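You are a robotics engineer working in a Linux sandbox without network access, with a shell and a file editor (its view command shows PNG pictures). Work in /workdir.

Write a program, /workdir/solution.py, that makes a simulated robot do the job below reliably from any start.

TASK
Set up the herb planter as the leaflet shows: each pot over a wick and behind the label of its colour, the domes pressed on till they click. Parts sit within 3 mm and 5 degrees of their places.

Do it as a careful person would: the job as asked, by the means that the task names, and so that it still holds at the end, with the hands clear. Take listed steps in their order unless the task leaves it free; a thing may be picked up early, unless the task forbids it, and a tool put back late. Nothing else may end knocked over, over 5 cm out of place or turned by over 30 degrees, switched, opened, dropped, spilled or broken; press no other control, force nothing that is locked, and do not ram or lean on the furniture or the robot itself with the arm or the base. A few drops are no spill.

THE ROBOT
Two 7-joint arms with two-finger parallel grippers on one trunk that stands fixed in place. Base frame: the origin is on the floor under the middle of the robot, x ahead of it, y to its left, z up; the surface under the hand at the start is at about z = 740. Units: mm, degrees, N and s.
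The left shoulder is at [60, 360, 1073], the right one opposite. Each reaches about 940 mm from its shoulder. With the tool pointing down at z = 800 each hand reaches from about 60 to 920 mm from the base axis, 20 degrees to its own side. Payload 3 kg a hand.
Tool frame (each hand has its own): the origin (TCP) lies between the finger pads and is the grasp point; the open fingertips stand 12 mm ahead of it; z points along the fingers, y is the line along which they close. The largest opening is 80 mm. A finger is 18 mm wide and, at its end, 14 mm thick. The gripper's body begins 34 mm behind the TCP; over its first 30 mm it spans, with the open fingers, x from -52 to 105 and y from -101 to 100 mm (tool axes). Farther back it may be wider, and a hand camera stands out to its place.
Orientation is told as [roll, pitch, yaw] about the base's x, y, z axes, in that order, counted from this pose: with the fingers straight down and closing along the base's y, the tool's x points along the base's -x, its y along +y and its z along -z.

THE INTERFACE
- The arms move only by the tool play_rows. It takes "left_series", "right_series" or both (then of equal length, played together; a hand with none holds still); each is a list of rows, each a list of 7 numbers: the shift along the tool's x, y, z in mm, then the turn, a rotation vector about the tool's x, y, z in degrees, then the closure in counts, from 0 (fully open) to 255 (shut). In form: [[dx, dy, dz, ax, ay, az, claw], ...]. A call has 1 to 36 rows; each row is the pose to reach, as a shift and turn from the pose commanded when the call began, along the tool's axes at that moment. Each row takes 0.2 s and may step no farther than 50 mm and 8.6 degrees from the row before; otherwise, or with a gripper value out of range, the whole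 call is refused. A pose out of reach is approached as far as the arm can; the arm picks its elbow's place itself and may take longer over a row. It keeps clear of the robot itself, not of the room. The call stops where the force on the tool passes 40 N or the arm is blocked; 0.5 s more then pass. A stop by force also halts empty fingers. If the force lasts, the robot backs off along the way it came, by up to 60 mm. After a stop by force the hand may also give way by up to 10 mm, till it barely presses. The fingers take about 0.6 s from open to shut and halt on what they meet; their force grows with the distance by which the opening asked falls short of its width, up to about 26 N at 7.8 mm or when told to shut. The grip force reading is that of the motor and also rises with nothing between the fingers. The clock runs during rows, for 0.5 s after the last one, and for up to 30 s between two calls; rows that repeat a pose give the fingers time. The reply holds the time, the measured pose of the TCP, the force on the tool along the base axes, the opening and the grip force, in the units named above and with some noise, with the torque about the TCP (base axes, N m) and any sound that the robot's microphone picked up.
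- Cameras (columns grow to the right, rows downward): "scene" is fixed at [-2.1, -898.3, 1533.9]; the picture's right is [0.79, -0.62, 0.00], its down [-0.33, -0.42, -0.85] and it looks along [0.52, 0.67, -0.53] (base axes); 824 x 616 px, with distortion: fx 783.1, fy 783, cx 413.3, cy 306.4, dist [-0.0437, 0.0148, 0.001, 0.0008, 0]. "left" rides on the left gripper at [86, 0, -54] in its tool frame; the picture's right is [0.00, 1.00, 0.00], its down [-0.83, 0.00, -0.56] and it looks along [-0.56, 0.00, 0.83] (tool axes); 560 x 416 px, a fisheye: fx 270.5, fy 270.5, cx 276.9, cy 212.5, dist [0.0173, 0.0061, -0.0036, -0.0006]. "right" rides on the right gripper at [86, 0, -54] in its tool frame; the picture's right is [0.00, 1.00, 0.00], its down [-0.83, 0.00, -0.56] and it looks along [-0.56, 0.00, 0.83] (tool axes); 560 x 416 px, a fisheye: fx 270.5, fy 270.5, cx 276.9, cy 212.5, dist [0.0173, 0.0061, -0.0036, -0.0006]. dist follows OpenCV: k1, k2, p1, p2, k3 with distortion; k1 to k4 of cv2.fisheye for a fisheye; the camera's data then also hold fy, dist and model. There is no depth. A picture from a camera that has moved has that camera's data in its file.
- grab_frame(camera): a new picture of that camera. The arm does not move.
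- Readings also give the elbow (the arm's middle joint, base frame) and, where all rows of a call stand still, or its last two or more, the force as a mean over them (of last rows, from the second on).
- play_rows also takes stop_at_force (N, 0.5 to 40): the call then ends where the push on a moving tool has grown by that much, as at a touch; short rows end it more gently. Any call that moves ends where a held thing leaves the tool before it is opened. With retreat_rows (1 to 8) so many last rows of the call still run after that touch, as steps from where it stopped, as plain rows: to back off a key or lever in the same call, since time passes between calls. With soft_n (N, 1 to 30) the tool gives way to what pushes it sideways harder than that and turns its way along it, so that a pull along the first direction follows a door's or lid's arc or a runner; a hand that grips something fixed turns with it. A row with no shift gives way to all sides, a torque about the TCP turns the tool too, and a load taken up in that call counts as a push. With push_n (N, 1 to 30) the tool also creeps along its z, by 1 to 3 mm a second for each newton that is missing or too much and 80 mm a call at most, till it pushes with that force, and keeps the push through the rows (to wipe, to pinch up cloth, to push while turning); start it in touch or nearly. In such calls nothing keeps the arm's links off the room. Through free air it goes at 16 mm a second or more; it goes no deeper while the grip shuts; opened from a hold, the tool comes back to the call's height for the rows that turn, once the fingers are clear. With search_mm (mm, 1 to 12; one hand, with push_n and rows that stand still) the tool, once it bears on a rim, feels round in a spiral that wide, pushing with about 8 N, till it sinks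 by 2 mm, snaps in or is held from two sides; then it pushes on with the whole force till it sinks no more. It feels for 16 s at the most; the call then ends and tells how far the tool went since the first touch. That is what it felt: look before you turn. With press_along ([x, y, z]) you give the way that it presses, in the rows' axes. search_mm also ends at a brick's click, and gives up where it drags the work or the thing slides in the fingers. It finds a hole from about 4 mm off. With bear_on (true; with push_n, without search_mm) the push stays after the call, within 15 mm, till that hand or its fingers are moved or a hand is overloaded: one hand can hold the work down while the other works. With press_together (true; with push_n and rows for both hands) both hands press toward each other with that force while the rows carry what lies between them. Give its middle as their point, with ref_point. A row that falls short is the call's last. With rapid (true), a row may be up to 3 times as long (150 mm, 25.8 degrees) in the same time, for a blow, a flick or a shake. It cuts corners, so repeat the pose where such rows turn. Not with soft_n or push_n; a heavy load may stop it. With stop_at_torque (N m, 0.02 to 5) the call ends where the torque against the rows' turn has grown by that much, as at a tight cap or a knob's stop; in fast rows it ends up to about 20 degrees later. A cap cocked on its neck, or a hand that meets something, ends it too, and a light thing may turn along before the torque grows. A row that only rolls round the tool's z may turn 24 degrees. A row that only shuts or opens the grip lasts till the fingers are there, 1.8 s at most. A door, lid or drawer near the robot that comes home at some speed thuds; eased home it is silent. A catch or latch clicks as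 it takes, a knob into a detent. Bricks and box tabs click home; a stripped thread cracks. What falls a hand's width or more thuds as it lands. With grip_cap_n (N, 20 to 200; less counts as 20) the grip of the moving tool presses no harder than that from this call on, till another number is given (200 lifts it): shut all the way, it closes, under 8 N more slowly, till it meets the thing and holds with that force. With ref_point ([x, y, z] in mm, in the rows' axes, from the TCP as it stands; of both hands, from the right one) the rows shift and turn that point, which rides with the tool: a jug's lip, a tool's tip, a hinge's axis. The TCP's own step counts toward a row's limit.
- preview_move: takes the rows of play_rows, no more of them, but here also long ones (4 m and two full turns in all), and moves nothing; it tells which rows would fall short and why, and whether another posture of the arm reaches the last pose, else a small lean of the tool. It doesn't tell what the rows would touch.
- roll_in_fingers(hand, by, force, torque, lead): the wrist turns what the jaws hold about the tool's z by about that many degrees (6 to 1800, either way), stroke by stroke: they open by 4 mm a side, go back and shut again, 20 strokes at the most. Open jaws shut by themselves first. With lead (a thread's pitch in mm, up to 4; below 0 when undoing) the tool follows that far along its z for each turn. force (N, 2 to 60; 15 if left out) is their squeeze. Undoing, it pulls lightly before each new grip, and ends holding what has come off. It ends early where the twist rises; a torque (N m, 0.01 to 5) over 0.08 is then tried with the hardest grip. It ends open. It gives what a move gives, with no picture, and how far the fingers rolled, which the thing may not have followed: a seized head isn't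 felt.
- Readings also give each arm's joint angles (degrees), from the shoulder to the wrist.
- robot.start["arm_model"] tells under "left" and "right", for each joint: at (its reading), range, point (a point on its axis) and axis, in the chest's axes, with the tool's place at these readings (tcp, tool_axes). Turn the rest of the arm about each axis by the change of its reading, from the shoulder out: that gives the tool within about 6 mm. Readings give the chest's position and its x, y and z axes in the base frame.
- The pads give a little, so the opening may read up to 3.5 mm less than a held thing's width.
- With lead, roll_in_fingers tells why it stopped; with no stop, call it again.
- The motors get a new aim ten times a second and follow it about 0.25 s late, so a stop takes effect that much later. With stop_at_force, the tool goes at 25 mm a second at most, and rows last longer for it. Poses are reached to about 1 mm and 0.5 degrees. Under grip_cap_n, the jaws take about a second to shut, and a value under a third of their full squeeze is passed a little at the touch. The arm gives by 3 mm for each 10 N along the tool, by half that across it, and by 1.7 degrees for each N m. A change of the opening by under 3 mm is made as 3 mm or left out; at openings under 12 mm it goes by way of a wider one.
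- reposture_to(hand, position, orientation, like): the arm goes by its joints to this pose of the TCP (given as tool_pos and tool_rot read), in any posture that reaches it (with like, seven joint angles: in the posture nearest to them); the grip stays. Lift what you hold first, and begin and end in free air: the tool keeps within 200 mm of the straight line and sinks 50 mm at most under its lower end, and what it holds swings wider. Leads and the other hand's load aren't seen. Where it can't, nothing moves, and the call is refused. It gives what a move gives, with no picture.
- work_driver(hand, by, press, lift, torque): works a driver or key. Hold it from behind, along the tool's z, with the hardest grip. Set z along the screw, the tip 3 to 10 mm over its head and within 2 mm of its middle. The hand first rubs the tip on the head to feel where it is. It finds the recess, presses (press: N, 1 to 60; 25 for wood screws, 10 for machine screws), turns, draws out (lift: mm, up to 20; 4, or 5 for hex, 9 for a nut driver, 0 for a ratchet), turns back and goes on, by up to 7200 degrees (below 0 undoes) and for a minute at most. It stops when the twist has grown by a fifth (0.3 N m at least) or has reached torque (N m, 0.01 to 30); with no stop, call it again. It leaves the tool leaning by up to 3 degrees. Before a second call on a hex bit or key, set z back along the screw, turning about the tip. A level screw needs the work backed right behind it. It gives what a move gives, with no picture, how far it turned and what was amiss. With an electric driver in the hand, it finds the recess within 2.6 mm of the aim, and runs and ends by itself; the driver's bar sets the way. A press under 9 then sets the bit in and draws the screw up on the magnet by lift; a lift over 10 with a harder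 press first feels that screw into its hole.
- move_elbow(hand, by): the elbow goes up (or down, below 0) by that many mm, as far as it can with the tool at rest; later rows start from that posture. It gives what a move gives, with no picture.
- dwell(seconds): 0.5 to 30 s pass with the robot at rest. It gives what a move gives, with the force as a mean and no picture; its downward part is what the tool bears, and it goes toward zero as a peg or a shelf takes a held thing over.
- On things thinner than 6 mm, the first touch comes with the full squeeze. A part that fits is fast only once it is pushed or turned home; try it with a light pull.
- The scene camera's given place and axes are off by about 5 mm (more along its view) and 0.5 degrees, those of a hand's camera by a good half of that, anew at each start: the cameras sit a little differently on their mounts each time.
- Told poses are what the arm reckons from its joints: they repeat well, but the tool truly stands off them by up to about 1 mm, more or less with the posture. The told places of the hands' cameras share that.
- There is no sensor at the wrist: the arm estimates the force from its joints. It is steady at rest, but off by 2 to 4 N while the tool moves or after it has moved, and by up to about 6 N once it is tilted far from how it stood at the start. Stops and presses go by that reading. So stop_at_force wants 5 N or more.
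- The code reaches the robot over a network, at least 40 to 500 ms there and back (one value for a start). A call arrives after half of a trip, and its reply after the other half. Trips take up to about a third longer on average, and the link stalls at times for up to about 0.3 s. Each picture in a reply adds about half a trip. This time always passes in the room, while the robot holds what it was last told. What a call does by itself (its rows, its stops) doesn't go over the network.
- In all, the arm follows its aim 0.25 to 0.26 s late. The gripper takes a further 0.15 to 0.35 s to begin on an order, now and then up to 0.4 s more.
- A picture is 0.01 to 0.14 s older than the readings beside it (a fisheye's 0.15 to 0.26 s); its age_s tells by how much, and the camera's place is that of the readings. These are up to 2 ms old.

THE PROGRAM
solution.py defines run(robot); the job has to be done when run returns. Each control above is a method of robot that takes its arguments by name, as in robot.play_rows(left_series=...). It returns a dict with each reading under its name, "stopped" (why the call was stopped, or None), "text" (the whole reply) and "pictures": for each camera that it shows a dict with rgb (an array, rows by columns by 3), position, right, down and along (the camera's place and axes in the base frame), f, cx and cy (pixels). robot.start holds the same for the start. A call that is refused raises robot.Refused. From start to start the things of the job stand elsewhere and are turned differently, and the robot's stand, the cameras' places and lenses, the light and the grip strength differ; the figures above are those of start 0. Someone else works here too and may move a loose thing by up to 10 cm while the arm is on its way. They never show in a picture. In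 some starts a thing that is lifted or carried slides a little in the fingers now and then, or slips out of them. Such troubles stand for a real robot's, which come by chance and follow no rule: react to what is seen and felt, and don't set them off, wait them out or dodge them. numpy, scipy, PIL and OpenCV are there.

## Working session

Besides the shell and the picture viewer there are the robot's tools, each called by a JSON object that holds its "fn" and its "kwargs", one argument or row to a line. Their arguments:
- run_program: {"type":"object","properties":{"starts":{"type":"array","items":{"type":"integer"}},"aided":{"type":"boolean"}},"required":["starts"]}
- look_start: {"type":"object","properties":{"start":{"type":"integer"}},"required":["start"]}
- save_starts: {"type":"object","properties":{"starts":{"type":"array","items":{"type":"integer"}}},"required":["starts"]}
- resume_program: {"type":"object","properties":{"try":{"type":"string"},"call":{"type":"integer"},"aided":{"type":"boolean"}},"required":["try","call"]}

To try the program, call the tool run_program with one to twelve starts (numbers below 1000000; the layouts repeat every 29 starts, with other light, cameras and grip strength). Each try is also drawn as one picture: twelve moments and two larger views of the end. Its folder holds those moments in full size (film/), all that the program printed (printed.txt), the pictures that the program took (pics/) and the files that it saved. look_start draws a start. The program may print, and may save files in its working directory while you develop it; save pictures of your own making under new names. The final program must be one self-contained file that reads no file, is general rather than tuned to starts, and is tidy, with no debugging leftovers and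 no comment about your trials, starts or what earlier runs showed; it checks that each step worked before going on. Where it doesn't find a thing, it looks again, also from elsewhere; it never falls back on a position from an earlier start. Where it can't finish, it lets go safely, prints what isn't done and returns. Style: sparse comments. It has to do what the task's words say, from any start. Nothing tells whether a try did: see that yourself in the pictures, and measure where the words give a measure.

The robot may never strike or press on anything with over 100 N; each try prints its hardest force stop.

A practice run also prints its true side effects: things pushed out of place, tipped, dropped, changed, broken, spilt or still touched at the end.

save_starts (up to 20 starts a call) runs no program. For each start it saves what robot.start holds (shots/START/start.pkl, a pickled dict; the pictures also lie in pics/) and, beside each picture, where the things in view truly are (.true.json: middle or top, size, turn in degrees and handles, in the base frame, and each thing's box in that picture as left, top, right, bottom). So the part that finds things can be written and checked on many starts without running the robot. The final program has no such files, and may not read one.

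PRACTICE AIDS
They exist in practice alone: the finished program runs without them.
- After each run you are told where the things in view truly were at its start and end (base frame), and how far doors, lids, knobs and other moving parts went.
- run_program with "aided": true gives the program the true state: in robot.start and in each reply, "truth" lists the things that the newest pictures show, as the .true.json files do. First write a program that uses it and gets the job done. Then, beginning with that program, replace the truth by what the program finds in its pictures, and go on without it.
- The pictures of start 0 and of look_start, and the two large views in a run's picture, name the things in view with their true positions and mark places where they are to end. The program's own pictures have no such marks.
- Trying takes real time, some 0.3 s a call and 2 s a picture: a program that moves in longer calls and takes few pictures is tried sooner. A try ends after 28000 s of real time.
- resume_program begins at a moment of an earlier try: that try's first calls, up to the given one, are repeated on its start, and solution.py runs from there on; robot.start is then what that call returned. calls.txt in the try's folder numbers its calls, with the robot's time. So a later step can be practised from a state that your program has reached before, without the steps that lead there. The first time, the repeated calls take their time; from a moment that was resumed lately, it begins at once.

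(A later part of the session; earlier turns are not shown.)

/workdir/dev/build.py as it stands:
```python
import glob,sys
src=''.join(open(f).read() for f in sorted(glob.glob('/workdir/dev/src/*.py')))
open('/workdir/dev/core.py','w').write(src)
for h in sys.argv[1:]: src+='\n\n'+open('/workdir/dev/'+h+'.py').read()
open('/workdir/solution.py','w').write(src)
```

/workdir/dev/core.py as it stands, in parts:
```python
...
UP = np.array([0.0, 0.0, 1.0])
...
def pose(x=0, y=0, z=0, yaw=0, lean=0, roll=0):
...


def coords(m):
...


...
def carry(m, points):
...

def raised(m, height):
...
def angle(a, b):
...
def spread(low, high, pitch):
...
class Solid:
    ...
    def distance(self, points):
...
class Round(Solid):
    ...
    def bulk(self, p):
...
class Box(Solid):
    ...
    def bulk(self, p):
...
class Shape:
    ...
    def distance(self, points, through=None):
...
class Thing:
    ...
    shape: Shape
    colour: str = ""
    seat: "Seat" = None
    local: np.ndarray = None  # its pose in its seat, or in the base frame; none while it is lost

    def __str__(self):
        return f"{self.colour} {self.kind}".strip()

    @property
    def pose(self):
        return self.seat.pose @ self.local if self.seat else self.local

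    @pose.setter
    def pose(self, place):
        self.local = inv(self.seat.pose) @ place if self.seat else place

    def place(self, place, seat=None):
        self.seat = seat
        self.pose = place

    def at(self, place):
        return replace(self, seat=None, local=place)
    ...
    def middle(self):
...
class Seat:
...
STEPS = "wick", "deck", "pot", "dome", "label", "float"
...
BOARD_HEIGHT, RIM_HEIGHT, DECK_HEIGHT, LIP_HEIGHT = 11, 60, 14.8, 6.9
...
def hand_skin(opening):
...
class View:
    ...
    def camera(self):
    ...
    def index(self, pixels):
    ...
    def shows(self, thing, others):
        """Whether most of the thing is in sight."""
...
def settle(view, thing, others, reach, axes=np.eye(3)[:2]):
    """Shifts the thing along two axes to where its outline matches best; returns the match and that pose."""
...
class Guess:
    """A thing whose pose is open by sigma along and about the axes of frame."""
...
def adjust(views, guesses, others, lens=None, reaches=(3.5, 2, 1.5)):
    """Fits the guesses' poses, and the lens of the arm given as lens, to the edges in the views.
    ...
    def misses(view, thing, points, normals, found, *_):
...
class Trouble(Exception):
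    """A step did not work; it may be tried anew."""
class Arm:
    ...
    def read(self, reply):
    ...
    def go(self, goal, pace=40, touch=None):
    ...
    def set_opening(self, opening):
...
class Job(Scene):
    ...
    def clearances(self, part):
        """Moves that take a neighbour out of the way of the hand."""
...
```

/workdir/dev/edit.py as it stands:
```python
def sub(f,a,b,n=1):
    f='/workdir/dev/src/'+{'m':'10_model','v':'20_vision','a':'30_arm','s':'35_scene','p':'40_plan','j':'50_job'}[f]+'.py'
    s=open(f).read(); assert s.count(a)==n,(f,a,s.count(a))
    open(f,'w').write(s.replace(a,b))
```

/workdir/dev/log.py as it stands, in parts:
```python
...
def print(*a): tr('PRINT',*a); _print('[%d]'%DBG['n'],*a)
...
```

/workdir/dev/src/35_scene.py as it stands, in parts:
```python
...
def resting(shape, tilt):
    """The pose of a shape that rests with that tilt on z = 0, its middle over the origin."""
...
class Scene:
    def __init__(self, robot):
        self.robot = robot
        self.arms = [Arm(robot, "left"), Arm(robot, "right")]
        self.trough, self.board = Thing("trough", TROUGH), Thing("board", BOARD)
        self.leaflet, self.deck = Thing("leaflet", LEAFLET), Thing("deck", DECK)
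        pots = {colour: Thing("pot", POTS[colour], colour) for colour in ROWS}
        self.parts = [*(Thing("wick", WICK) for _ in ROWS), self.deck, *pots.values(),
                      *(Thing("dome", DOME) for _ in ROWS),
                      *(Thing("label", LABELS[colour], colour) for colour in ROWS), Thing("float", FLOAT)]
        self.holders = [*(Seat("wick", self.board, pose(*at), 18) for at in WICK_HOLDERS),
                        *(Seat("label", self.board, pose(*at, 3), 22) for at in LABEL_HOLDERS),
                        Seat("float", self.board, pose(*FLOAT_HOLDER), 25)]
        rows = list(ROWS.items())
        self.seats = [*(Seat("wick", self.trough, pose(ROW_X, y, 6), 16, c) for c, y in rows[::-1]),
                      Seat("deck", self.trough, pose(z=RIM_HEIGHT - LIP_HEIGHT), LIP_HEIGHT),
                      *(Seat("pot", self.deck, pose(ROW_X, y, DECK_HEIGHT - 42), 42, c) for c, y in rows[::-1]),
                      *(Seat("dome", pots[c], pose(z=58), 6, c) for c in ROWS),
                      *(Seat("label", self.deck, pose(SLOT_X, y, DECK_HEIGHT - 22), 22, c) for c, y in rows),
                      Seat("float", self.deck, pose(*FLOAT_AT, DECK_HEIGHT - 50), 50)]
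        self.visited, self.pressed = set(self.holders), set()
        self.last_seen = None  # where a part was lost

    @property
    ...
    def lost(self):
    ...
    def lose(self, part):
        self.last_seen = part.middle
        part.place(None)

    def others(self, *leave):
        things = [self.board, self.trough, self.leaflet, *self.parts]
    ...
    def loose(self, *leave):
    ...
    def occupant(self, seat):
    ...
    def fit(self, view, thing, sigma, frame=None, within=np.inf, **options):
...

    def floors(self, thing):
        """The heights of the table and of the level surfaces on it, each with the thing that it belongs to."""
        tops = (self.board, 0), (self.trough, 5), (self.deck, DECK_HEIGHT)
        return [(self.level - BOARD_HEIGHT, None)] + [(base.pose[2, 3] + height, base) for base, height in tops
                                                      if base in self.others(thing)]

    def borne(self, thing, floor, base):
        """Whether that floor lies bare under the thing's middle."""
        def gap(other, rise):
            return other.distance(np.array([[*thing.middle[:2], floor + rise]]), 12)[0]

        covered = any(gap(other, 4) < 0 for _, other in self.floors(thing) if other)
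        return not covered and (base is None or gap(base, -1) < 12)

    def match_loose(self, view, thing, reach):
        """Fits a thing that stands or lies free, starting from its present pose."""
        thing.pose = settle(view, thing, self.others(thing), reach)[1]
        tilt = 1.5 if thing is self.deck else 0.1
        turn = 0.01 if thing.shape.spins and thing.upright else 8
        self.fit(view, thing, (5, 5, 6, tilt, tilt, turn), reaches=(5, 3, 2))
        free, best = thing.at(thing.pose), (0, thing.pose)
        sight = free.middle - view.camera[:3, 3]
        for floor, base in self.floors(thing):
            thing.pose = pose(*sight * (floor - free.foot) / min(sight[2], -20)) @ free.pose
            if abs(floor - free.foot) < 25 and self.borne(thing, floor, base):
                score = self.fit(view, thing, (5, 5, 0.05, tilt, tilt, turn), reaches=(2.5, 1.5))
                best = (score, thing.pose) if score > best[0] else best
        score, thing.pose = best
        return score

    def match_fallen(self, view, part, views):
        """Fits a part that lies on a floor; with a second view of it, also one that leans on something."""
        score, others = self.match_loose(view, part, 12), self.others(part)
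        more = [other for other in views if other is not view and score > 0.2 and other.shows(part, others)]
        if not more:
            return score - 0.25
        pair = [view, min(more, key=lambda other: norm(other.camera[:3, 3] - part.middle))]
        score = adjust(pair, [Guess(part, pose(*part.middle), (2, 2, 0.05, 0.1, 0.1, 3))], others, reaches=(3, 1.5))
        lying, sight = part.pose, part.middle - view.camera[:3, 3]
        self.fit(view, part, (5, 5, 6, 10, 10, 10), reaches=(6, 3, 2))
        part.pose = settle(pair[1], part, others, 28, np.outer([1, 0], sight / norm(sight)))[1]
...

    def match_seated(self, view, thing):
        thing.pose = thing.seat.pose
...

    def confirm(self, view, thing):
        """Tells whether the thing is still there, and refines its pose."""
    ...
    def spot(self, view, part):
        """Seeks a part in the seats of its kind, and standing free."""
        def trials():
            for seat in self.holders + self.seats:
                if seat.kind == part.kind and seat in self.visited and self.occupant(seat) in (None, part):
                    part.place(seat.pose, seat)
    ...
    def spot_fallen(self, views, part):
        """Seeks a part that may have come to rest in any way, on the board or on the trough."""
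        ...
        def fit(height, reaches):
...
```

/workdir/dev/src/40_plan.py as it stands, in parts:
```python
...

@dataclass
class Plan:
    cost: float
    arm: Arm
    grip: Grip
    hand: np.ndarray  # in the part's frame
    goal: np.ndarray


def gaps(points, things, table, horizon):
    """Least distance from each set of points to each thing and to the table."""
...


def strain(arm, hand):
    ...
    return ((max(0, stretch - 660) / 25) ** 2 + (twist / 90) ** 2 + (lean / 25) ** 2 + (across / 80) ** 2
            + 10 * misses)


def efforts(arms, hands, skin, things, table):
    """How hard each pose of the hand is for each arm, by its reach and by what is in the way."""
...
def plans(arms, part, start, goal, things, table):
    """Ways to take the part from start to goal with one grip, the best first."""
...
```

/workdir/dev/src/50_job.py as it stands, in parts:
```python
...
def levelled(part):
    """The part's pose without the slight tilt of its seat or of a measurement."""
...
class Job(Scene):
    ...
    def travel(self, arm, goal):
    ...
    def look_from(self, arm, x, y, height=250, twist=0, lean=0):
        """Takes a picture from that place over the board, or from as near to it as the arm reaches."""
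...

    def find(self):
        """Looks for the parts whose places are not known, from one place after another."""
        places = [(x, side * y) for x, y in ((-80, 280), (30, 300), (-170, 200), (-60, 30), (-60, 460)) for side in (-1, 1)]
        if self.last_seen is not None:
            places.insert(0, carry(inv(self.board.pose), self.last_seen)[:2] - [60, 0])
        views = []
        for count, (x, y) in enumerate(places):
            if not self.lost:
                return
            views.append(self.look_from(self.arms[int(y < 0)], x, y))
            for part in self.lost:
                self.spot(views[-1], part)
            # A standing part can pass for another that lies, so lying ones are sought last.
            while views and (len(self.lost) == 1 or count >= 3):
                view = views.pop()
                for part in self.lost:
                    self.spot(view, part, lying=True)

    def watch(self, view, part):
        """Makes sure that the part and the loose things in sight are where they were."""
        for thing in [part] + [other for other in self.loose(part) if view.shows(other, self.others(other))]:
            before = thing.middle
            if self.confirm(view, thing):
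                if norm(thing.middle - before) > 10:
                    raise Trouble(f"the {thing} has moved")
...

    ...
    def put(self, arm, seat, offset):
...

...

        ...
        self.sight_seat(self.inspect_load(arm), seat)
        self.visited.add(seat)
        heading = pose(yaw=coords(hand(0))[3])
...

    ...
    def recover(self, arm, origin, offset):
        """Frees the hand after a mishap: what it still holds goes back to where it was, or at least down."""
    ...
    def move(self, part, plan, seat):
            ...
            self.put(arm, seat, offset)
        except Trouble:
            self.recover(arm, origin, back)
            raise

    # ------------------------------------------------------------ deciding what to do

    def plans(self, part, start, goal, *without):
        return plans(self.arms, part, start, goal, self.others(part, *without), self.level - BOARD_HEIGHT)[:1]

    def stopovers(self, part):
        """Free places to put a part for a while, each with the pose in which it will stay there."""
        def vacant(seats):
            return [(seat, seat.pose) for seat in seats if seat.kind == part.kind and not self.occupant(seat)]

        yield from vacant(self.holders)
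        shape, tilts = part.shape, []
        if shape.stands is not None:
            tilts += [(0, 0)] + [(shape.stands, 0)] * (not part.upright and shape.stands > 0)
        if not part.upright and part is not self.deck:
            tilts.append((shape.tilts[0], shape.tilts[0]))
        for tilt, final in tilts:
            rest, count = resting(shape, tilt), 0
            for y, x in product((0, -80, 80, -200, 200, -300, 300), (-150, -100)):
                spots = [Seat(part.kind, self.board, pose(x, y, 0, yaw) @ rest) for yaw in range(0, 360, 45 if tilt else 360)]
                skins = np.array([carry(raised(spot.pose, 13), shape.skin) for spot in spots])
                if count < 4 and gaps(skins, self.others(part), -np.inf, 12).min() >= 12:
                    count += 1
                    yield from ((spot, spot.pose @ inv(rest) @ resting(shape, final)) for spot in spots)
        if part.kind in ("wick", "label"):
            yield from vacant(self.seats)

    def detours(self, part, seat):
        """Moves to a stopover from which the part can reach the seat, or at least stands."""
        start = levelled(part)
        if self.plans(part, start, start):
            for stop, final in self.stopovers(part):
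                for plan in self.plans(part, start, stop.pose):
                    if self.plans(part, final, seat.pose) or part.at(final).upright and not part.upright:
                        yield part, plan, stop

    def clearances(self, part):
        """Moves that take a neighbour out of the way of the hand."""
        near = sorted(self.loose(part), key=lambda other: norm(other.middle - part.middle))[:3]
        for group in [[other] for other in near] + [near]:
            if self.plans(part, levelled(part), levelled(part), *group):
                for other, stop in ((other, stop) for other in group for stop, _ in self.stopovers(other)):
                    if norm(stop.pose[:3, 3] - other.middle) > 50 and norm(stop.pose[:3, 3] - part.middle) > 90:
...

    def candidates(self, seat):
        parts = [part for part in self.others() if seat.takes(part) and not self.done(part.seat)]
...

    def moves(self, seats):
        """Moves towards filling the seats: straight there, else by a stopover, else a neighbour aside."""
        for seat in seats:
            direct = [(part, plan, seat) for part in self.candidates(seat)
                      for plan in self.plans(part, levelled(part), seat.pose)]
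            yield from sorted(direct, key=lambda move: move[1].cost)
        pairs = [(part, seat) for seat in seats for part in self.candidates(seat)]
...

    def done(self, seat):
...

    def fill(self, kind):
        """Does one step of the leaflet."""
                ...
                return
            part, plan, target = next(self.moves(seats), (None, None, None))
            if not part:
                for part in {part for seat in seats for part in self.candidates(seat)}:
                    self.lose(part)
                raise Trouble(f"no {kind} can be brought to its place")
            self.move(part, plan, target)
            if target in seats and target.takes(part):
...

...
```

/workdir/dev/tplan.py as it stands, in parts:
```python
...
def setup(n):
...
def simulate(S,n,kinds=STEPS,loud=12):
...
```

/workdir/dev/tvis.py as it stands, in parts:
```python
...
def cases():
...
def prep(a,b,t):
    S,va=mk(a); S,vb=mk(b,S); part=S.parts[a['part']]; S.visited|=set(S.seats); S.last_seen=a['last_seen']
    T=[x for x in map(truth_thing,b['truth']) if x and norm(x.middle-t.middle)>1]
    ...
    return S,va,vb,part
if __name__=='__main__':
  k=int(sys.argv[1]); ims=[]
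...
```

```bash
cd /workdir/dev; cat > /tmp/e.py <<'E'
import sys; sys.path.insert(0,'/workdir/dev')
from edit import sub
s=open('/workdir/dev/src/35_scene.py').read()
i=s.index('    def floors'); j=s.index('    def match_seated')
s=s[:i]+'''    def floors(self, thing):
        """The heights of the table and of the level tops on it, each with the thing that it belongs to."""
        tops = (self.board, 0), (self.trough, 5), (self.trough, RIM_HEIGHT), (self.deck, DECK_HEIGHT)
        return [(self.level - BOARD_HEIGHT, None)] + [(base.pose[2, 3] + height, base) for base, height in tops
                                                      if base in self.others(thing)]

    def borne(self, thing, floor, base):
        """Whether that floor lies bare under the thing's middle."""
        point = np.array([[*thing.middle[:2], floor]])
        covered = any(other.distance(point + 4 * UP, 9) < 0 for _, other in self.floors(thing) if other)
        return not covered and (base is None or base.shape.hull.bulk(carry(inv(base.pose), point)) < 7)

    def match_loose(self, view, thing, reach):
        """Fits a thing that stands or lies free, starting from its present pose."""
        thing.pose = settle(view, thing, self.others(thing), reach)[1]
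        tilt = 1.5 if thing is self.deck else 0.1
        turn = 0.01 if thing.shape.spins and thing.upright else 8
        score = self.fit(view, thing, (5, 5, 6, tilt, tilt, turn), reaches=(5, 3, 2))
        free, best = thing.at(thing.pose), (0 if thing.upright else score - 0.15, thing.pose)
        sight = free.middle - view.camera[:3, 3]
        for floor, base in self.floors(thing):
            thing.pose = pose(*sight * (floor - free.foot) / min(sight[2], -20)) @ free.pose
            if abs(floor - free.foot) < 25 and self.borne(thing, floor, base):
                score = self.fit(view, thing, (5, 5, 0.05, tilt, tilt, turn), reaches=(2.5, 1.5))
                best = (score, thing.pose) if score > best[0] else best
        score, thing.pose = best
        return score

    def match_fallen(self, view, part, views):
        """Fits a part that lies on a floor; with more views of it, also one that leans on something."""
        score, others = self.match_loose(view, part, 12), self.others(part)
        more = [other for other in views if other is not view and score > 0.2
                and norm(other.camera[:3, 3] - part.middle) < 450 and other.shows(part, others)]
        if not more:
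            return score - 0.25
        guess = Guess(part, pose(*part.middle), (2, 2, 0.05, 0.1, 0.1, 3))
        score, lying = adjust([view, *more], [guess], others, reaches=(3, 1.5)), part.pose
        self.fit(view, part, (5, 5, 6, 10, 10, 10), reaches=(6, 3, 2))
        sight = part.middle - view.camera[:3, 3]
        part.pose = settle(more[0], part, others, 28, np.outer([1, 0], sight / norm(sight)))[1]
        guess = Guess(part, pose(*part.middle), (4, 4, 4, 10, 10, 10))
        leaning = adjust([view, *more], [guess], others, reaches=(7, 5, 3, 2, 1.5)) - 0.06
        if leaning > score and part.foot > self.level - BOARD_HEIGHT - 3:
            return leaning
        part.pose = lying
        return score

'''+s[j:]
open('/workdir/dev/src/35_scene.py','w').write(s)
sub('s','''        self.last_seen = part.middle
        part.place(None)
''','''        self.last_seen = part.middle
        self.likely.update(seat for seat in self.seats if seat.kind == part.kind != "wick")
        part.place(None)
''')
sub('s','''        self.visited, self.pressed = set(self.holders), set()
        self.last_seen = None  # where a part was lost
''','''        self.likely = set(self.holders)  # seats in which a lost part may be
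        self.pressed = set()             # seats whose part was pressed home
        self.last_seen = None            # where a part was lost
''')
sub('s','seat in self.visited','seat in self.likely')
sub('j','self.visited.add','self.likely.add')
sub('p','+ 10 * misses','+ 4 * misses')
s=open('/workdir/dev/src/50_job.py').read()
i=s.index('    def find(self)'); j=s.index('    def watch')
s=s[:i]+'''    def find(self):
        """Looks for the parts whose places are not known, first round where one was lost."""
        places = (-80, 280), (30, 300), (-170, 200), (-60, 30), (-60, 460), (-190, 340)
        stations = [(x, side * y, 250, 0) for (x, y), side in product(places, (-1, 1))]
        if self.last_seen is not None:
            x, y, _ = carry(inv(self.board.pose), self.last_seen)
            stations = [(x - 20, y, 200, twist) for twist in (0, -70, 70)] + stations
        views = []
        for x, y, height, twist in stations:
            if not self.lost:
                return
            view = self.look_from(self.arms[int(y < 0)], x, y, height, twist)
            for part in self.loose() if self.last_seen is not None else ():
                near = norm(part.middle - view.camera[:3, 3]) < 330 and view.shows(part, self.others(part))
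                if near and not self.confirm(view, part):
                    part.place(None)
            for part in self.lost:
                self.spot(view, part)
            views.append(view)
            if len(views) % 3 == 0:
                for part in self.lost:
                    self.spot_fallen(views[-3:], part)

'''+s[j:]
s=s.replace('''        except Trouble:
            self.recover(arm, origin, back)
            raise
''','''        except Trouble:
            arm.misses.append((plan.goal if arm.load else origin.pose @ back) @ plan.hand)
            self.recover(arm, origin, back)
            raise

    def shove(self, part, arm, hand, shift):
        """Pushes the part along its floor with the shut fingertips."""
        arm.opening = 0
        self.travel(arm, raised(hand, 40))
        arm.go(raised(hand, -3), pace=5, touch=8)
        if arm.pose[2, 3] < hand[2, 3] + 3:
            start = raised(hand, arm.pose[2, 3] - hand[2, 3] + 1.5)
            arm.go(start, touch=40)
            arm.go(shift @ start, pace=4, touch=10)
            arm.go(pose(*-3 * shift[:3, 3] / norm(shift[:3, 3])) @ arm.aim, touch=40)
            part.pose = pose(*(arm.pose - start)[:2, 3]) @ part.pose
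        arm.go(raised(arm.aim, 110), pace=12)
        arm.misses.append(hand)
        arm.set_opening(80)
        self.lose(part)
''')
s=s.replace('''            direct = [(part, plan, seat) for part in self.candidates(seat)
                      for plan in self.plans(part, levelled(part), seat.pose)]
''','''            direct = [(part, plan, seat) for part in self.candidates(seat) if self.occupant(seat) in (None, part)
                      for plan in self.plans(part, levelled(part), seat.pose)]
''')
s=s.replace('''            part, plan, target = next(self.moves(seats), (None, None, None))
            if not part:
                for part in {part for seat in seats for part in self.candidates(seat)}:
                    self.lose(part)
                raise Trouble(f"no {kind} can be brought to its place")
''','''            part, plan, target = next(self.moves(seats), (None, None, None))
            if not part:
                self.dislodge(kind, [part for seat in seats for part in self.candidates(seat)])
                continue
''')
s=s.replace('''    def fill(self, kind):''','''    def dislodge(self, kind, parts):
        """Frees a part that no grip reaches by a push; failing that, has it sought anew."""
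        for part in parts:
            for push in shoves(self.arms, part, self.others(part), self.board) if not part.seat else ():
                return self.shove(part, *push)
        for part in set(parts):
            self.lose(part)
        raise Trouble(f"no {kind} can be brought to its place")

    def fill(self, kind):''')
open('/workdir/dev/src/50_job.py','w').write(s)
s=open('/workdir/dev/src/40_plan.py').read()
s+='''

def shoves(arms, part, things, board):
    """Pushes that bring a part to where it can be gripped: the arm, the hand's first pose and its shift."""
    table, fingers = board.pose[2, 3] - BOARD_HEIGHT, hand_skin(0)
    skin, ways = carry(raised(part.pose, 3), part.shape.skin), []
    for heading, length in product(range(0, 360, 30), (40, 80, 120)):
        way = pose(yaw=heading)[:3, 0]
        end = pose(*length * way) @ part.pose
        x, y, _ = carry(inv(board.pose), part.middle + length * way)
        swept = skin + spread(5, length, 5)[:, None, None] * way
        if -190 < x < 50 and abs(y) < 360 and gaps(swept, things, table, 1).min() > -1:
            ways += [(plan.cost + length / 15, heading, length) for plan in plans(arms, part, end, end, things, table)[:1]]
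    for _, heading, length in sorted(ways):
        way, found = pose(yaw=heading)[:3, 0], []
        for yaw, lean in product(range(0, 360, 30), range(-45, 46, 15)):
            hand = pose(*part.middle[:2], 0, yaw, lean)
            hand = raised(hand, part.foot + 1.5 - carry(hand, fingers[fingers[:, 2] < 0])[:, 2].min())
            backs = np.arange(8, 90, 3)[:, None] * way
            clear = part.distance(carry(hand, fingers) - backs[:, None], 9).min(1) > 3
            hands = np.array([pose(*run * way - backs[clear.argmax()]) @ hand for run in spread(0, length + 4, 20)])
            first = efforts(arms, np.array([hands[0], raised(hands[0], 20)]), fingers, things + [part], table)
            if np.isfinite(first).all(1).any():
                costs = first.max(1) + efforts(arms, hands, fingers, things, table).max(1)
                found += [(cost, arm, hands[0]) for cost, arm in zip(costs, arms) if np.isfinite(cost)]
        if found:
            yield *min(found, key=lambda push: push[0])[1:], pose(*(length + 4) * way)
'''
open('/workdir/dev/src/40_plan.py','w').write(s)
E
python3 /tmp/e.py; python3 build.py; sed -i 's/S.visited/S.likely/' tvis.py; cat > mkfall.py <<'E'
from tvis import *
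C=[]
for n,j,a,b,t in cases():
    if t.upright or n==44: continue
    S,va,vb,part=prep(a,b,t); best=(0,None); tilt=angle(t.pose[:3,2],UP)
    for yaw in range(0,360,8):
        r=resting(part.shape,tilt); m=pose(*t.middle[:2],t.middle[2]-part.at(r).middle[2],yaw)@r
        s=sum(settle(v,part.at(m),S.others(part),3)[0] for v in (va,vb))
        if s>best[0]: best=s,m
    if best[1] is None: print(n,j,t,'hidden'); m=t.pose
    else: m=best[1]
    C.append((n,j,t.kind,t.colour,m)); print(n,j,t,'%.2f'%best[0])
pickle.dump(C,open('falls.pkl','wb'))
E
python3 mkfall.py | tr '\n' ';'; cat > tfall.py <<'E'
from tplan import *
import warnings; warnings.simplefilter('ignore')
def case(n,kind,colour,m):
    S=setup(n%29)
    for s in S.seats:
        if STEPS.index(s.kind)<STEPS.index(kind):
            p=S.candidates(s)[0]; p.place(s.pose,s); S.pressed.add(s)
    c=[p for p in S.parts if p.kind==kind and p.colour==colour]; p=min(c,key=lambda p:norm(p.middle-m[:3,3]))
    for s in S.seats:
        if s.kind==kind and s.colour!=(colour or 'orange') and kind!='float':
            q=[q for q in S.candidates(s) if q is not p][0]; q.place(s.pose,s); S.pressed.add(s)
    p.place(m); 
    if abs(p.foot-751)<4: p.pose=raised(m,751-p.foot)
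    return S,p
if __name__=='__main__':
    k=int(sys.argv[1])
    for n,j,kind,colour,m in pickle.load(open('falls.pkl','rb'))[k::2]:
        S,p=case(n,kind,colour,m); name='%d v%d %s %s:'%(n,j,p,(p.middle-S.board.pose[:3,3]).round().tolist()+p.pose[:3,2].round(1).tolist())
        if not next(S.moves([s for s in S.seats if s.kind==kind and not S.done(s)]),None):
            t0=time.time(); sh=next(shoves(S.arms,p,S.others(p),S.board),None)
            if sh: name+=' SHOVE %s %s %s %.0fs'%(sh[0].name[0],coords(sh[1])[3:5].round(),sh[2][:2,3].round(),time.time()-t0); p.pose=sh[2]@p.pose
        simulate(S,name,[kind],loud=30)
E
export OMP_NUM_THREADS=1 OPENBLAS_NUM_THREADS=1; (timeout 450 python3 tfall.py 0 > /tmp/f0 2>&1 & timeout 450 python3 tfall.py 1 > /tmp/f1 2>&1; wait); echo; sort /tmp/f0 /tmp/f1 | sed 's/\.0//g'
```

```text
30 13 wick 0.52;30 21 wick 0.99;30 38 blue pot 1.36;32 21 wick 1.30;32 42 blue pot 1.35;36 13 wick 0.67;36 17 wick 0.81;36 21 wick 1.38;36 45 orange pot 1.42;37 20 wick 1.46;37 41 blue pot 1.25;37 46 orange pot 1.50;40 40 dome 1.41;40 54 orange label 1.30;40 58 blue label 1.04;41 60 orange label 0.82;41 64 blue label 1.27;43 44 dome 1.41;43 50 orange label 1.21;43 63 float 1.05;
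30 v13 wick [-40, 241, 5, -0.6, 0.8, 0]: 12s blue pot l c6 z59 5/5 via [-100, -200, 0, 0, -0]; orange pot l c13 z59 20/20 via [-100, -300, 0, 0, -0]; wick l c14 z47 -5/-5 via [-169, 281, 5, 0, -90]; wick l c18 z47 -50/40
30 v21 wick [3, 115, 11, 1, -0.3, 0]: 2s NO PLAN wick
30 v38 blue pot [-58, 309, 28, 0.2, 1, 0.2]: 1s blue pot l c18 z59 -53/25
32 v21 wick [43, 166, 5, -0.7, 0.7, 0]: 1s NO PLAN wick
32 v42 blue pot [-7, 198, 28, 0.2, 1, 0.2]: 4s blue pot l c19 z59 -1/-62 via [-163, 0, 6, 0, -18]
36 v13 wick [-36, 11, 11, -0.2, 1, 0]: 2s NO PLAN wick
36 v17 wick [25, -10, 20, 0.3, -0.9, -0.3]: 2s NO PLAN wick
36 v21 wick [20, 176, 14, 0.6, 0.7, -0.4]: 30s blue pot l c11 z59 15/15 via [-100, -300, 0, 0, -0]; yellow pot l c4 z59 -0/-0 via [-150, 200, 0, 0, -0]; yellow pot l c4 z59 -0/-0 via [-100, 200, 0, 0, -0]; yellow pot l c4 z59 -0/-0 via [-150, 200, 0, 0, -0]; yellow pot l c4 z59 -0/-0 via [-100, 200, 0, 0, -0]; yellow pot l c4 z59 -0/-0 via [-150, 200, 0, 0, -0]; yellow pot l c4 z59 -0/-0 via [-100, 200, 0, 0, -0]; yellow pot l c4 z59 -0/-0 via [-150, 200, 0, 0, -0]; yellow pot l c4 z59 -0/-0 via [-100, 200, 0, 0, -0]; yellow pot l c4 z59 -0/-0 via [-150, 200, 0, 0, -0]
36 v45 orange pot [-4, 185, 28, 0.8, -0.5, 0.2]: 4s orange pot l c22 z22 32/32 via [-192, 0, 19, 0, -78]; orange pot l c16 z59 -18/60
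37 v20 wick [46, 239, 15, 0.4, -0.8, -0.4]: 1s NO PLAN wick
37 v41 blue pot [110, 95, 17, 0.2, -1, 0.2]: 0s NO PLAN pot
37 v46 orange pot [2, 177, 28, 1, -0.1, 0.2]: 1s NO PLAN pot
40 v40 dome [-44, 186, 24, -0.6, -0.3, -0.7]: SHOVE l [-90.  30.] [-107.  -62.] 7s 4s dome l c20 z20 -58/40 via [-167, 0, 16, 0, -35]
40 v54 orange label [8, -236, 2, -1, 0.2, 0]: SHOVE r [90. -0.] [-124.    0.] 12s 0s orange label r c22 z41 30/-60
40 v58 blue label [-13, -67, 86, -0.1, 1, 0]: 2s NO PLAN label
41 v60 orange label [-35, 117, 86, 0, 1, 0]: 0s orange label l c24 z41 25/-65
41 v64 blue label [-23, -175, 2, -0.9, 0.3, 0]: 2s NO PLAN label
43 v44 dome [-102, -175, 24, -0.7, -0.3, -0.7]: 3s dome l c20 z20 -58/40 via [-167, 0, 16, 0, -35]
43 v50 orange label [13, -102, 70, 1, 0.1, 0]: SHOVE l [-120.  -15.] [ 38. -22.] 10s 0s orange label r c18 z41 -30/60
43 v63 float [-22, -210, 10, -0.6, 0.8, 0.1]: 7s float r c21 z20 -11/-11 via [-109, -0, 6, 180, -84]; float r c21 z66.5 24/-60
```

```bash
cd /workdir/dev; cat > /tmp/e.py <<'E'
import sys; sys.path.insert(0,'/workdir/dev')
from edit import sub
sub('p','''        height = carry(start @ twin, np.array(grip.point))[2] - part.at(start).foot
''','''        height = min(carry(at, np.array(grip.point))[2] - part.at(at).foot for at in (start @ twin, goal))
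''')
sub('p','''    for heading, length in product(range(0, 360, 30), (40, 80, 120)):''','''    touching = np.minimum(gaps(skin, things, table, 1), 0)
    for heading, length in product(range(0, 360, 30), (30, 60, 100, 150)):''')
sub('p','''and gaps(swept, things, table, 1).min() > -1:
            ways += [(plan.cost + length / 15, heading, length) for plan in plans(arms, part, end, end, things, table)[:1]]
''','''and (gaps(swept, things, table, 1) > touching - 2).all():
            for extra, left in ((0, things), (10, fixed)):
                ways += [(plan.cost + length / 15 + extra, heading, length)
                         for plan in plans(arms, part, end, end, left, table)[:1]]
''')
sub('p','def shoves(arms, part, things, board):','def shoves(arms, part, things, fixed, board):')
sub('p','''    for _, heading, length in sorted(ways):''','''    for heading, length in dict.fromkeys(way[1:] for way in sorted(ways)):''')
sub('j','''shoves(self.arms, part, self.others(part), self.board) if not part.seat else ():''','''shoves(self.arms, part, self.others(part), self.others(*self.loose()), self.board) if not part.seat else ():''')
sub('j','''    def clearances(self, part):
        """Moves that take a neighbour out of the way of the hand."""
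''','''    def clearances(self, part, seat):
        """Moves that take a neighbour out of the way of the hand."""
        start = levelled(part)
        goal = seat.pose if self.plans(part, start, start) else start
''')
sub('j','''if self.plans(part, levelled(part), levelled(part), *group):''','''if self.plans(part, start, goal, *group):''')
sub('j','''        for part in dict(pairs):
            yield from self.clearances(part)''','''        for part, seat in dict(pairs).items():
            yield from self.clearances(part, seat)''')
E
python3 /tmp/e.py; python3 build.py; sed -i 's/S.others(p),S.board/S.others(p),S.others(*S.loose()),S.board/' tfall.py; export OMP_NUM_THREADS=1 OPENBLAS_NUM_THREADS=1; (timeout 550 python3 tfall.py 0 > /tmp/f0 2>&1 & timeout 550 python3 tfall.py 1 > /tmp/f1 2>&1; wait); echo; sort /tmp/f0 /tmp/f1 | sed 's/\.0//g' | cut -c1-330
```

```text
30 v13 wick [-40, 241, 5, -0.6, 0.8, 0]: 6s blue pot l c6 z59 5/5 via [-100, -200, 0, 0, -0]; NO PLAN wick
30 v21 wick [3, 115, 11, 1, -0.3, 0]: 2s NO PLAN wick
30 v38 blue pot [-58, 309, 28, 0.2, 1, 0.2]: 1s blue pot l c18 z59 -53/25
32 v21 wick [43, 166, 5, -0.7, 0.7, 0]: 1s NO PLAN wick
32 v42 blue pot [-7, 198, 28, 0.2, 1, 0.2]: 4s blue pot l c19 z59 -1/-62 via [-163, 0, 6, 0, -18]
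36 v13 wick [-36, 11, 11, -0.2, 1, 0]: 2s NO PLAN wick
36 v17 wick [25, -10, 20, 0.3, -0.9, -0.3]: 2s NO PLAN wick
36 v21 wick [20, 176, 14, 0.6, 0.7, -0.4]: 7s blue pot l c11 z59 15/15 via [-100, -300, 0, 0, -0]; NO PLAN wick
36 v45 orange pot [-4, 185, 28, 0.8, -0.5, 0.2]: 4s orange pot l c22 z22 32/32 via [-192, 0, 19, 0, -78]; orange pot l c16 z59 -18/60
37 v20 wick [46, 239, 15, 0.4, -0.8, -0.4]: SHOVE l [-150.   -0.] [-29.  17.] 2s 2s blue pot r c13 z59 30/30 via [-100, -300, 0, 0, -0]; NO PLAN wick
37 v41 blue pot [110, 95, 17, 0.2, -1, 0.2]: 0s NO PLAN pot
37 v46 orange pot [2, 177, 28, 1, -0.1, 0.2]: 2s NO PLAN pot
40 v40 dome [-44, 186, 24, -0.6, -0.3, -0.7]: SHOVE l [-90.  30.] [-90. -52.] 14s 3s dome l c20 z20 -58/40 via [-167, 0, 16, 0, -35]
40 v54 orange label [8, -236, 2, -1, 0.2, 0]: SHOVE r [90. -0.] [-104.    0.] 31s 0s orange label r c22 z41 30/-60
40 v58 blue label [-13, -67, 86, -0.1, 1, 0]: 3s NO PLAN label
41 v60 orange label [-35, 117, 86, 0, 1, 0]: 0s orange label l c24 z41 25/-65
41 v64 blue label [-23, -175, 2, -0.9, 0.3, 0]: SHOVE r [-90. -30.] [-55. -32.] 29s 0s blue label r c22 z41 -40/50
43 v44 dome [-102, -175, 24, -0.7, -0.3, -0.7]: 3s dome l c20 z20 -58/40 via [-167, 0, 16, 0, -35]
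43 v50 orange label [13, -102, 70, 1, 0.1, 0]: SHOVE l [-120.  -15.] [ 29. -17.] 29s 0s orange label r c21 z41 -30/60
43 v63 float [-22, -210, 10, -0.6, 0.8, 0.1]: 6s float r c21 z20 -11/-11 via [-109, -0, 6, 180, -84]; float r c21 z66.5 24/-60
```

```bash
cd /workdir/dev; cat > /tmp/e.py <<'E'
import sys; sys.path.insert(0,'/workdir/dev')
from edit import sub
s=open('/workdir/dev/src/40_plan.py').read()
s=s[:s.index('def shoves')]+'''def strokes(arms, part, shift, things, table):
    """Ways for the shut fingertips to shift a part, from behind it or pressed on its top."""
    skin, fingers = carry(part.pose, part.shape.skin), hand_skin(0)
    top = skin[skin[:, 2] > skin[:, 2].max() - 1].mean(0)
    behind = np.r_[part.middle[:2], part.foot + 1.5] - np.outer(np.arange(8, 90, 3), shift / norm(shift))
    for yaw, lean in product(range(0, 360, 30), range(-45, 46, 15)):
        turned = pose(yaw=yaw, lean=lean)
        tips = carry(turned, fingers[fingers[:, 2] < 0])
        turned = pose(*-tips[tips[:, 2] < tips[:, 2].min() + 1].mean(0)) @ turned
        clear = part.distance(carry(turned, fingers) + behind[:, None], 9).min(1) > 3
        for point, sink in ((behind[clear.argmax()], -1.5), (top + 1.5 * UP, 3)):
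            hands = np.array([pose(*point + share * shift) @ turned for share in spread(0, 1, 20 / norm(shift))])
            costs = efforts(arms, hands[:1], fingers, things + [part], table)[:, 0]
            if np.isfinite(costs).any():
                costs += efforts(arms, hands, fingers, things, table).max(1)
                yield from (Stroke(cost, arm, hands[0], sink, shift) for cost, arm in zip(costs, arms) if cost < np.inf)
'''
s=s.replace('''def gaps(''','''@dataclass
class Stroke:
    cost: float
    arm: Arm
    hand: np.ndarray
    sink: float  # how far the hand goes on after its first touch
    shift: np.ndarray


def gaps(''')
open('/workdir/dev/src/40_plan.py','w').write(s)
s=open('/workdir/dev/src/50_job.py').read()
i=s.index('    def shove('); j=s.index('    # ------------------------------------------------------------ deciding')
s=s[:i]+'''    def shove(self, part, stroke):
        arm, hand = stroke.arm, stroke.hand
        arm.misses.append(hand)
        arm.opening = 0
        self.travel(arm, raised(hand, 30))
        arm.go(raised(hand, -10), pace=4, touch=8)
        if arm.pose[2, 3] < hand[2, 3] + 4:
            start = raised(hand, arm.pose[2, 3] - hand[2, 3] - stroke.sink)
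            arm.go(start, touch=40)
            arm.go(pose(*stroke.shift) @ start, pace=4, touch=12)
        arm.go(raised(arm.aim, 110), pace=12)
        arm.set_opening(80)
        part.pose = pose(*stroke.shift / 2) @ part.pose
        self.lose(part)

'''+s[j:]
i=s.index('    def plans(self'); j=s.index('    def candidates')
s=s[:i]+'''    def plans(self, part, start, goal, *without):
        return plans(self.arms, part, start, goal, self.others(part, *without), self.table)[:1]

    def stopovers(self, part):
        """Free places to put a part for a while, each with the pose in which it will stay there."""
        def vacant(seats):
            return [(seat, seat.pose) for seat in seats if seat.kind == part.kind and not self.occupant(seat)]

        def crowding(place):
            above = carry(self.board.pose, np.array([[*place, 50]]))
            return abs(place[1]) / 20 - gaps(above, self.others(part, self.board), -np.inf, 100).min()

        yield from vacant(self.holders)
        shape, tilts = part.shape, []
        if shape.stands is not None:
            tilts += [(0, 0)] + [(shape.stands, 0)] * (not part.upright and shape.stands > 0)
        if not part.upright and part is not self.deck:
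            tilts.append((shape.tilts[0], shape.tilts[0]))
        places = sorted(product((-155, -110), range(-350, 351, 50)), key=crowding)
        for tilt, final in tilts:
            for (x, y), yaw in product(places[:6 if tilt else None], range(0, 360, 45) if tilt else [0]):
                spot = Seat(part.kind, self.board, pose(x, y, 0, yaw) @ resting(shape, tilt))
                if gaps(carry(raised(spot.pose, 13), shape.skin), self.others(part), -np.inf, 12).min() >= 12:
                    yield spot, self.board.pose @ pose(x, y, 0, yaw) @ resting(shape, final)
        if part.kind in ("wick", "label"):
            yield from vacant(self.seats)

    def direct(self, part, seat, *without):
        if self.occupant(seat) in (None, part):
            yield from ((part, plan, seat) for plan in self.plans(part, levelled(part), seat.pose, *without))

    def detours(self, part, seat, *without):
        """Moves to a stopover from which the part can reach the seat, or where it at least stands again."""
        start = levelled(part)
        for stop, final in self.stopovers(part) if self.plans(part, start, start, *without) else ():
            for plan in self.plans(part, start, stop.pose, *without):
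                if part.at(final).upright > part.upright or self.plans(part, final, seat.pose):
                    yield part, plan, stop

    def clearances(self, part, seat):
        """Moves that take a neighbour out of the way of the hand."""
        near = sorted(self.loose(part), key=lambda other: norm(other.middle - part.middle))[:3]
        for group in [[other] for other in near] + [near]:
            if any(chain(self.direct(part, seat, *group), self.detours(part, seat, *group))):
                for other, stop in ((other, stop) for other in group for stop, _ in self.stopovers(other)):
                    if norm(stop.pose[:3, 3] - part.middle) > max(norm(other.middle - part.middle), 80) + 20:
                        yield from ((other, plan, stop) for plan in self.plans(other, levelled(other), stop.pose))

    def strokes(self, part):
        """Strokes that bring a part which no grip reaches to where one does."""
        things, shifts = self.others(part), []
        skin = carry(raised(part.pose, 3), part.shape.skin)
        touching = np.minimum(gaps(skin, things, self.table, 1), 0)
        for heading, length in product(range(0, 360, 30), (30, 60, 100, 150)):
            shift = length * pose(yaw=heading)[:3, 0]
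            x, y, _ = carry(inv(self.board.pose), part.middle + shift)
            swept = skin + spread(0, 1, 5 / length)[:, None, None] * shift
            if -190 < x < 60 and abs(y) < 360 and (gaps(swept, things, self.table, 1) > touching - 2).all():
                end = pose(*shift) @ part.pose
                found = self.plans(part, end, end) or self.plans(part, end, end, *self.loose())
                shifts += [(plan.cost + length / 15, shift) for plan in found]
        for _, shift in sorted(shifts, key=lambda pair: pair[0]):
            yield from sorted(strokes(self.arms, part, shift, things, self.table), key=lambda stroke: stroke.cost)

'''+s[j:]
s=s.replace('''            direct = [(part, plan, seat) for part in self.candidates(seat) if self.occupant(seat) in (None, part)
                      for plan in self.plans(part, levelled(part), seat.pose)]
''','''            direct = [move for part in self.candidates(seat) for move in self.direct(part, seat)]
''')
s=s.replace('''            for push in shoves(self.arms, part, self.others(part), self.others(*self.loose()), self.board) if not part.seat else ():
                return self.shove(part, *push)
''','''            for stroke in () if part.seat or part.upright else self.strokes(part):
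                return self.shove(part, stroke)
''')
open('/workdir/dev/src/50_job.py','w').write(s)
sub('s','''    @property
    def lost(self):''','''    @property
    def table(self):
        return self.level - BOARD_HEIGHT

    @property
    def lost(self):''')
sub('s','[(self.level - BOARD_HEIGHT, None)]','[(self.table, None)]')
sub('s','part.foot > self.level - BOARD_HEIGHT - 3','part.foot > self.table - 3')
E
python3 /tmp/e.py; python3 build.py; python3 - <<'E'
s=open('/workdir/dev/tfall.py').read()
i=s.index("            t0=time.time(); sh="); j=s.index("        simulate(S,name")
s=s[:i]+"""            t0=time.time(); sh=next(S.strokes(p),None)
            if sh: name+=' SHOVE %s %s sink %s %s %.0fs'%(sh.arm.name[0],coords(sh.hand)[3:5].round(),sh.sink,sh.shift[:2].round(),time.time()-t0); p.pose=pose(*sh.shift)@p.pose
"""+s[j:]
open('/workdir/dev/tfall.py','w').write(s)
E
export OMP_NUM_THREADS=1 OPENBLAS_NUM_THREADS=1; (timeout 570 python3 tfall.py 0 > /tmp/f0 2>&1 & timeout 570 python3 tfall.py 1 > /tmp/f1 2>&1; wait); echo; sort /tmp/f0 /tmp/f1 | sed 's/\.0//g' | cut -c1-330
```

```text
30 v13 wick [-40, 241, 5, -0.6, 0.8, 0]: 16s blue pot l c8 z59 15/15 via [-110, -250, 0, 0, -0]; orange pot l c4 z59 -0/-0 via [-155, 350, 0, 0, -0]; NO PLAN wick
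30 v21 wick [3, 115, 11, 1, -0.3, 0]: 2s NO PLAN wick
30 v38 blue pot [-58, 309, 28, 0.2, 1, 0.2]: 1s blue pot l c18 z59 -53/25
32 v21 wick [43, 166, 5, -0.7, 0.7, 0]: SHOVE l [-90.  -0.] sink 3 [-60.   0.] 4s 8s orange pot l c4 z59 -0/-0 via [-110, 350, 0, 0, -0]; orange pot l c4 z59 -0/-0 via [-155, 350, 0, 0, -0]; NO PLAN wick
32 v42 blue pot [-7, 198, 28, 0.2, 1, 0.2]: 5s blue pot l c19 z59 -1/-62 via [-168, 0, 6, 0, -18]
36 v13 wick [-36, 11, 11, -0.2, 1, 0]: 2s NO PLAN wick
36 v17 wick [25, -10, 20, 0.3, -0.9, -0.3]: 2s NO PLAN wick
36 v21 wick [20, 176, 14, 0.6, 0.7, -0.4]: SHOVE l [-90.  -0.] sink 3 [15. 26.] 9s 5s NO PLAN wick
36 v45 orange pot [-4, 185, 28, 0.8, -0.5, 0.2]: 6s orange pot l c22 z22 32/32 via [-197, 0, 19, 0, -78]; orange pot l c16 z59 -23/55
37 v20 wick [46, 239, 15, 0.4, -0.8, -0.4]: SHOVE l [ 0. -0.] sink 3 [-26.  15.] 2s 2s NO PLAN wick
37 v41 blue pot [110, 95, 17, 0.2, -1, 0.2]: 0s NO PLAN pot
37 v46 orange pot [2, 177, 28, 1, -0.1, 0.2]: SHOVE l [ 0. -0.] sink 3 [-50.  87.] 5s 0s orange pot l c15 z59 -23/55
40 v40 dome [-44, 186, 24, -0.6, -0.3, -0.7]: SHOVE l [-30.  -0.] sink 3 [ 0. 60.] 8s 49s NO PLAN dome
40 v54 orange label [8, -236, 2, -1, 0.2, 0]: SHOVE r [60. -0.] sink 3 [-15. -26.] 20s 0s orange label r c28 z41 30/-60
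40 v58 blue label [-13, -67, 86, -0.1, 1, 0]: 2s NO PLAN label
41 v60 orange label [-35, 117, 86, 0, 1, 0]: 0s orange label l c24 z41 25/-65
41 v64 blue label [-23, -175, 2, -0.9, 0.3, 0]: SHOVE r [-90. -30.] sink 3 [-100.    0.] 20s 0s blue label r c22 z41 -40/50
43 v44 dome [-102, -175, 24, -0.7, -0.3, -0.7]: 2s dome l c20 z20 -58/40 via [-172, 0, 16, 0, -35]
43 v50 orange label [13, -102, 70, 1, 0.1, 0]: SHOVE r [90. 30.] sink 3 [  -0. -100.] 13s 0s orange label r c15 z41 -35/55
43 v63 float [-22, -210, 10, -0.6, 0.8, 0.1]: 2s float r c22 z20 11/11 via [-196, 0, 6, 0, -84]; float r c29 z66.5 -19/65
```

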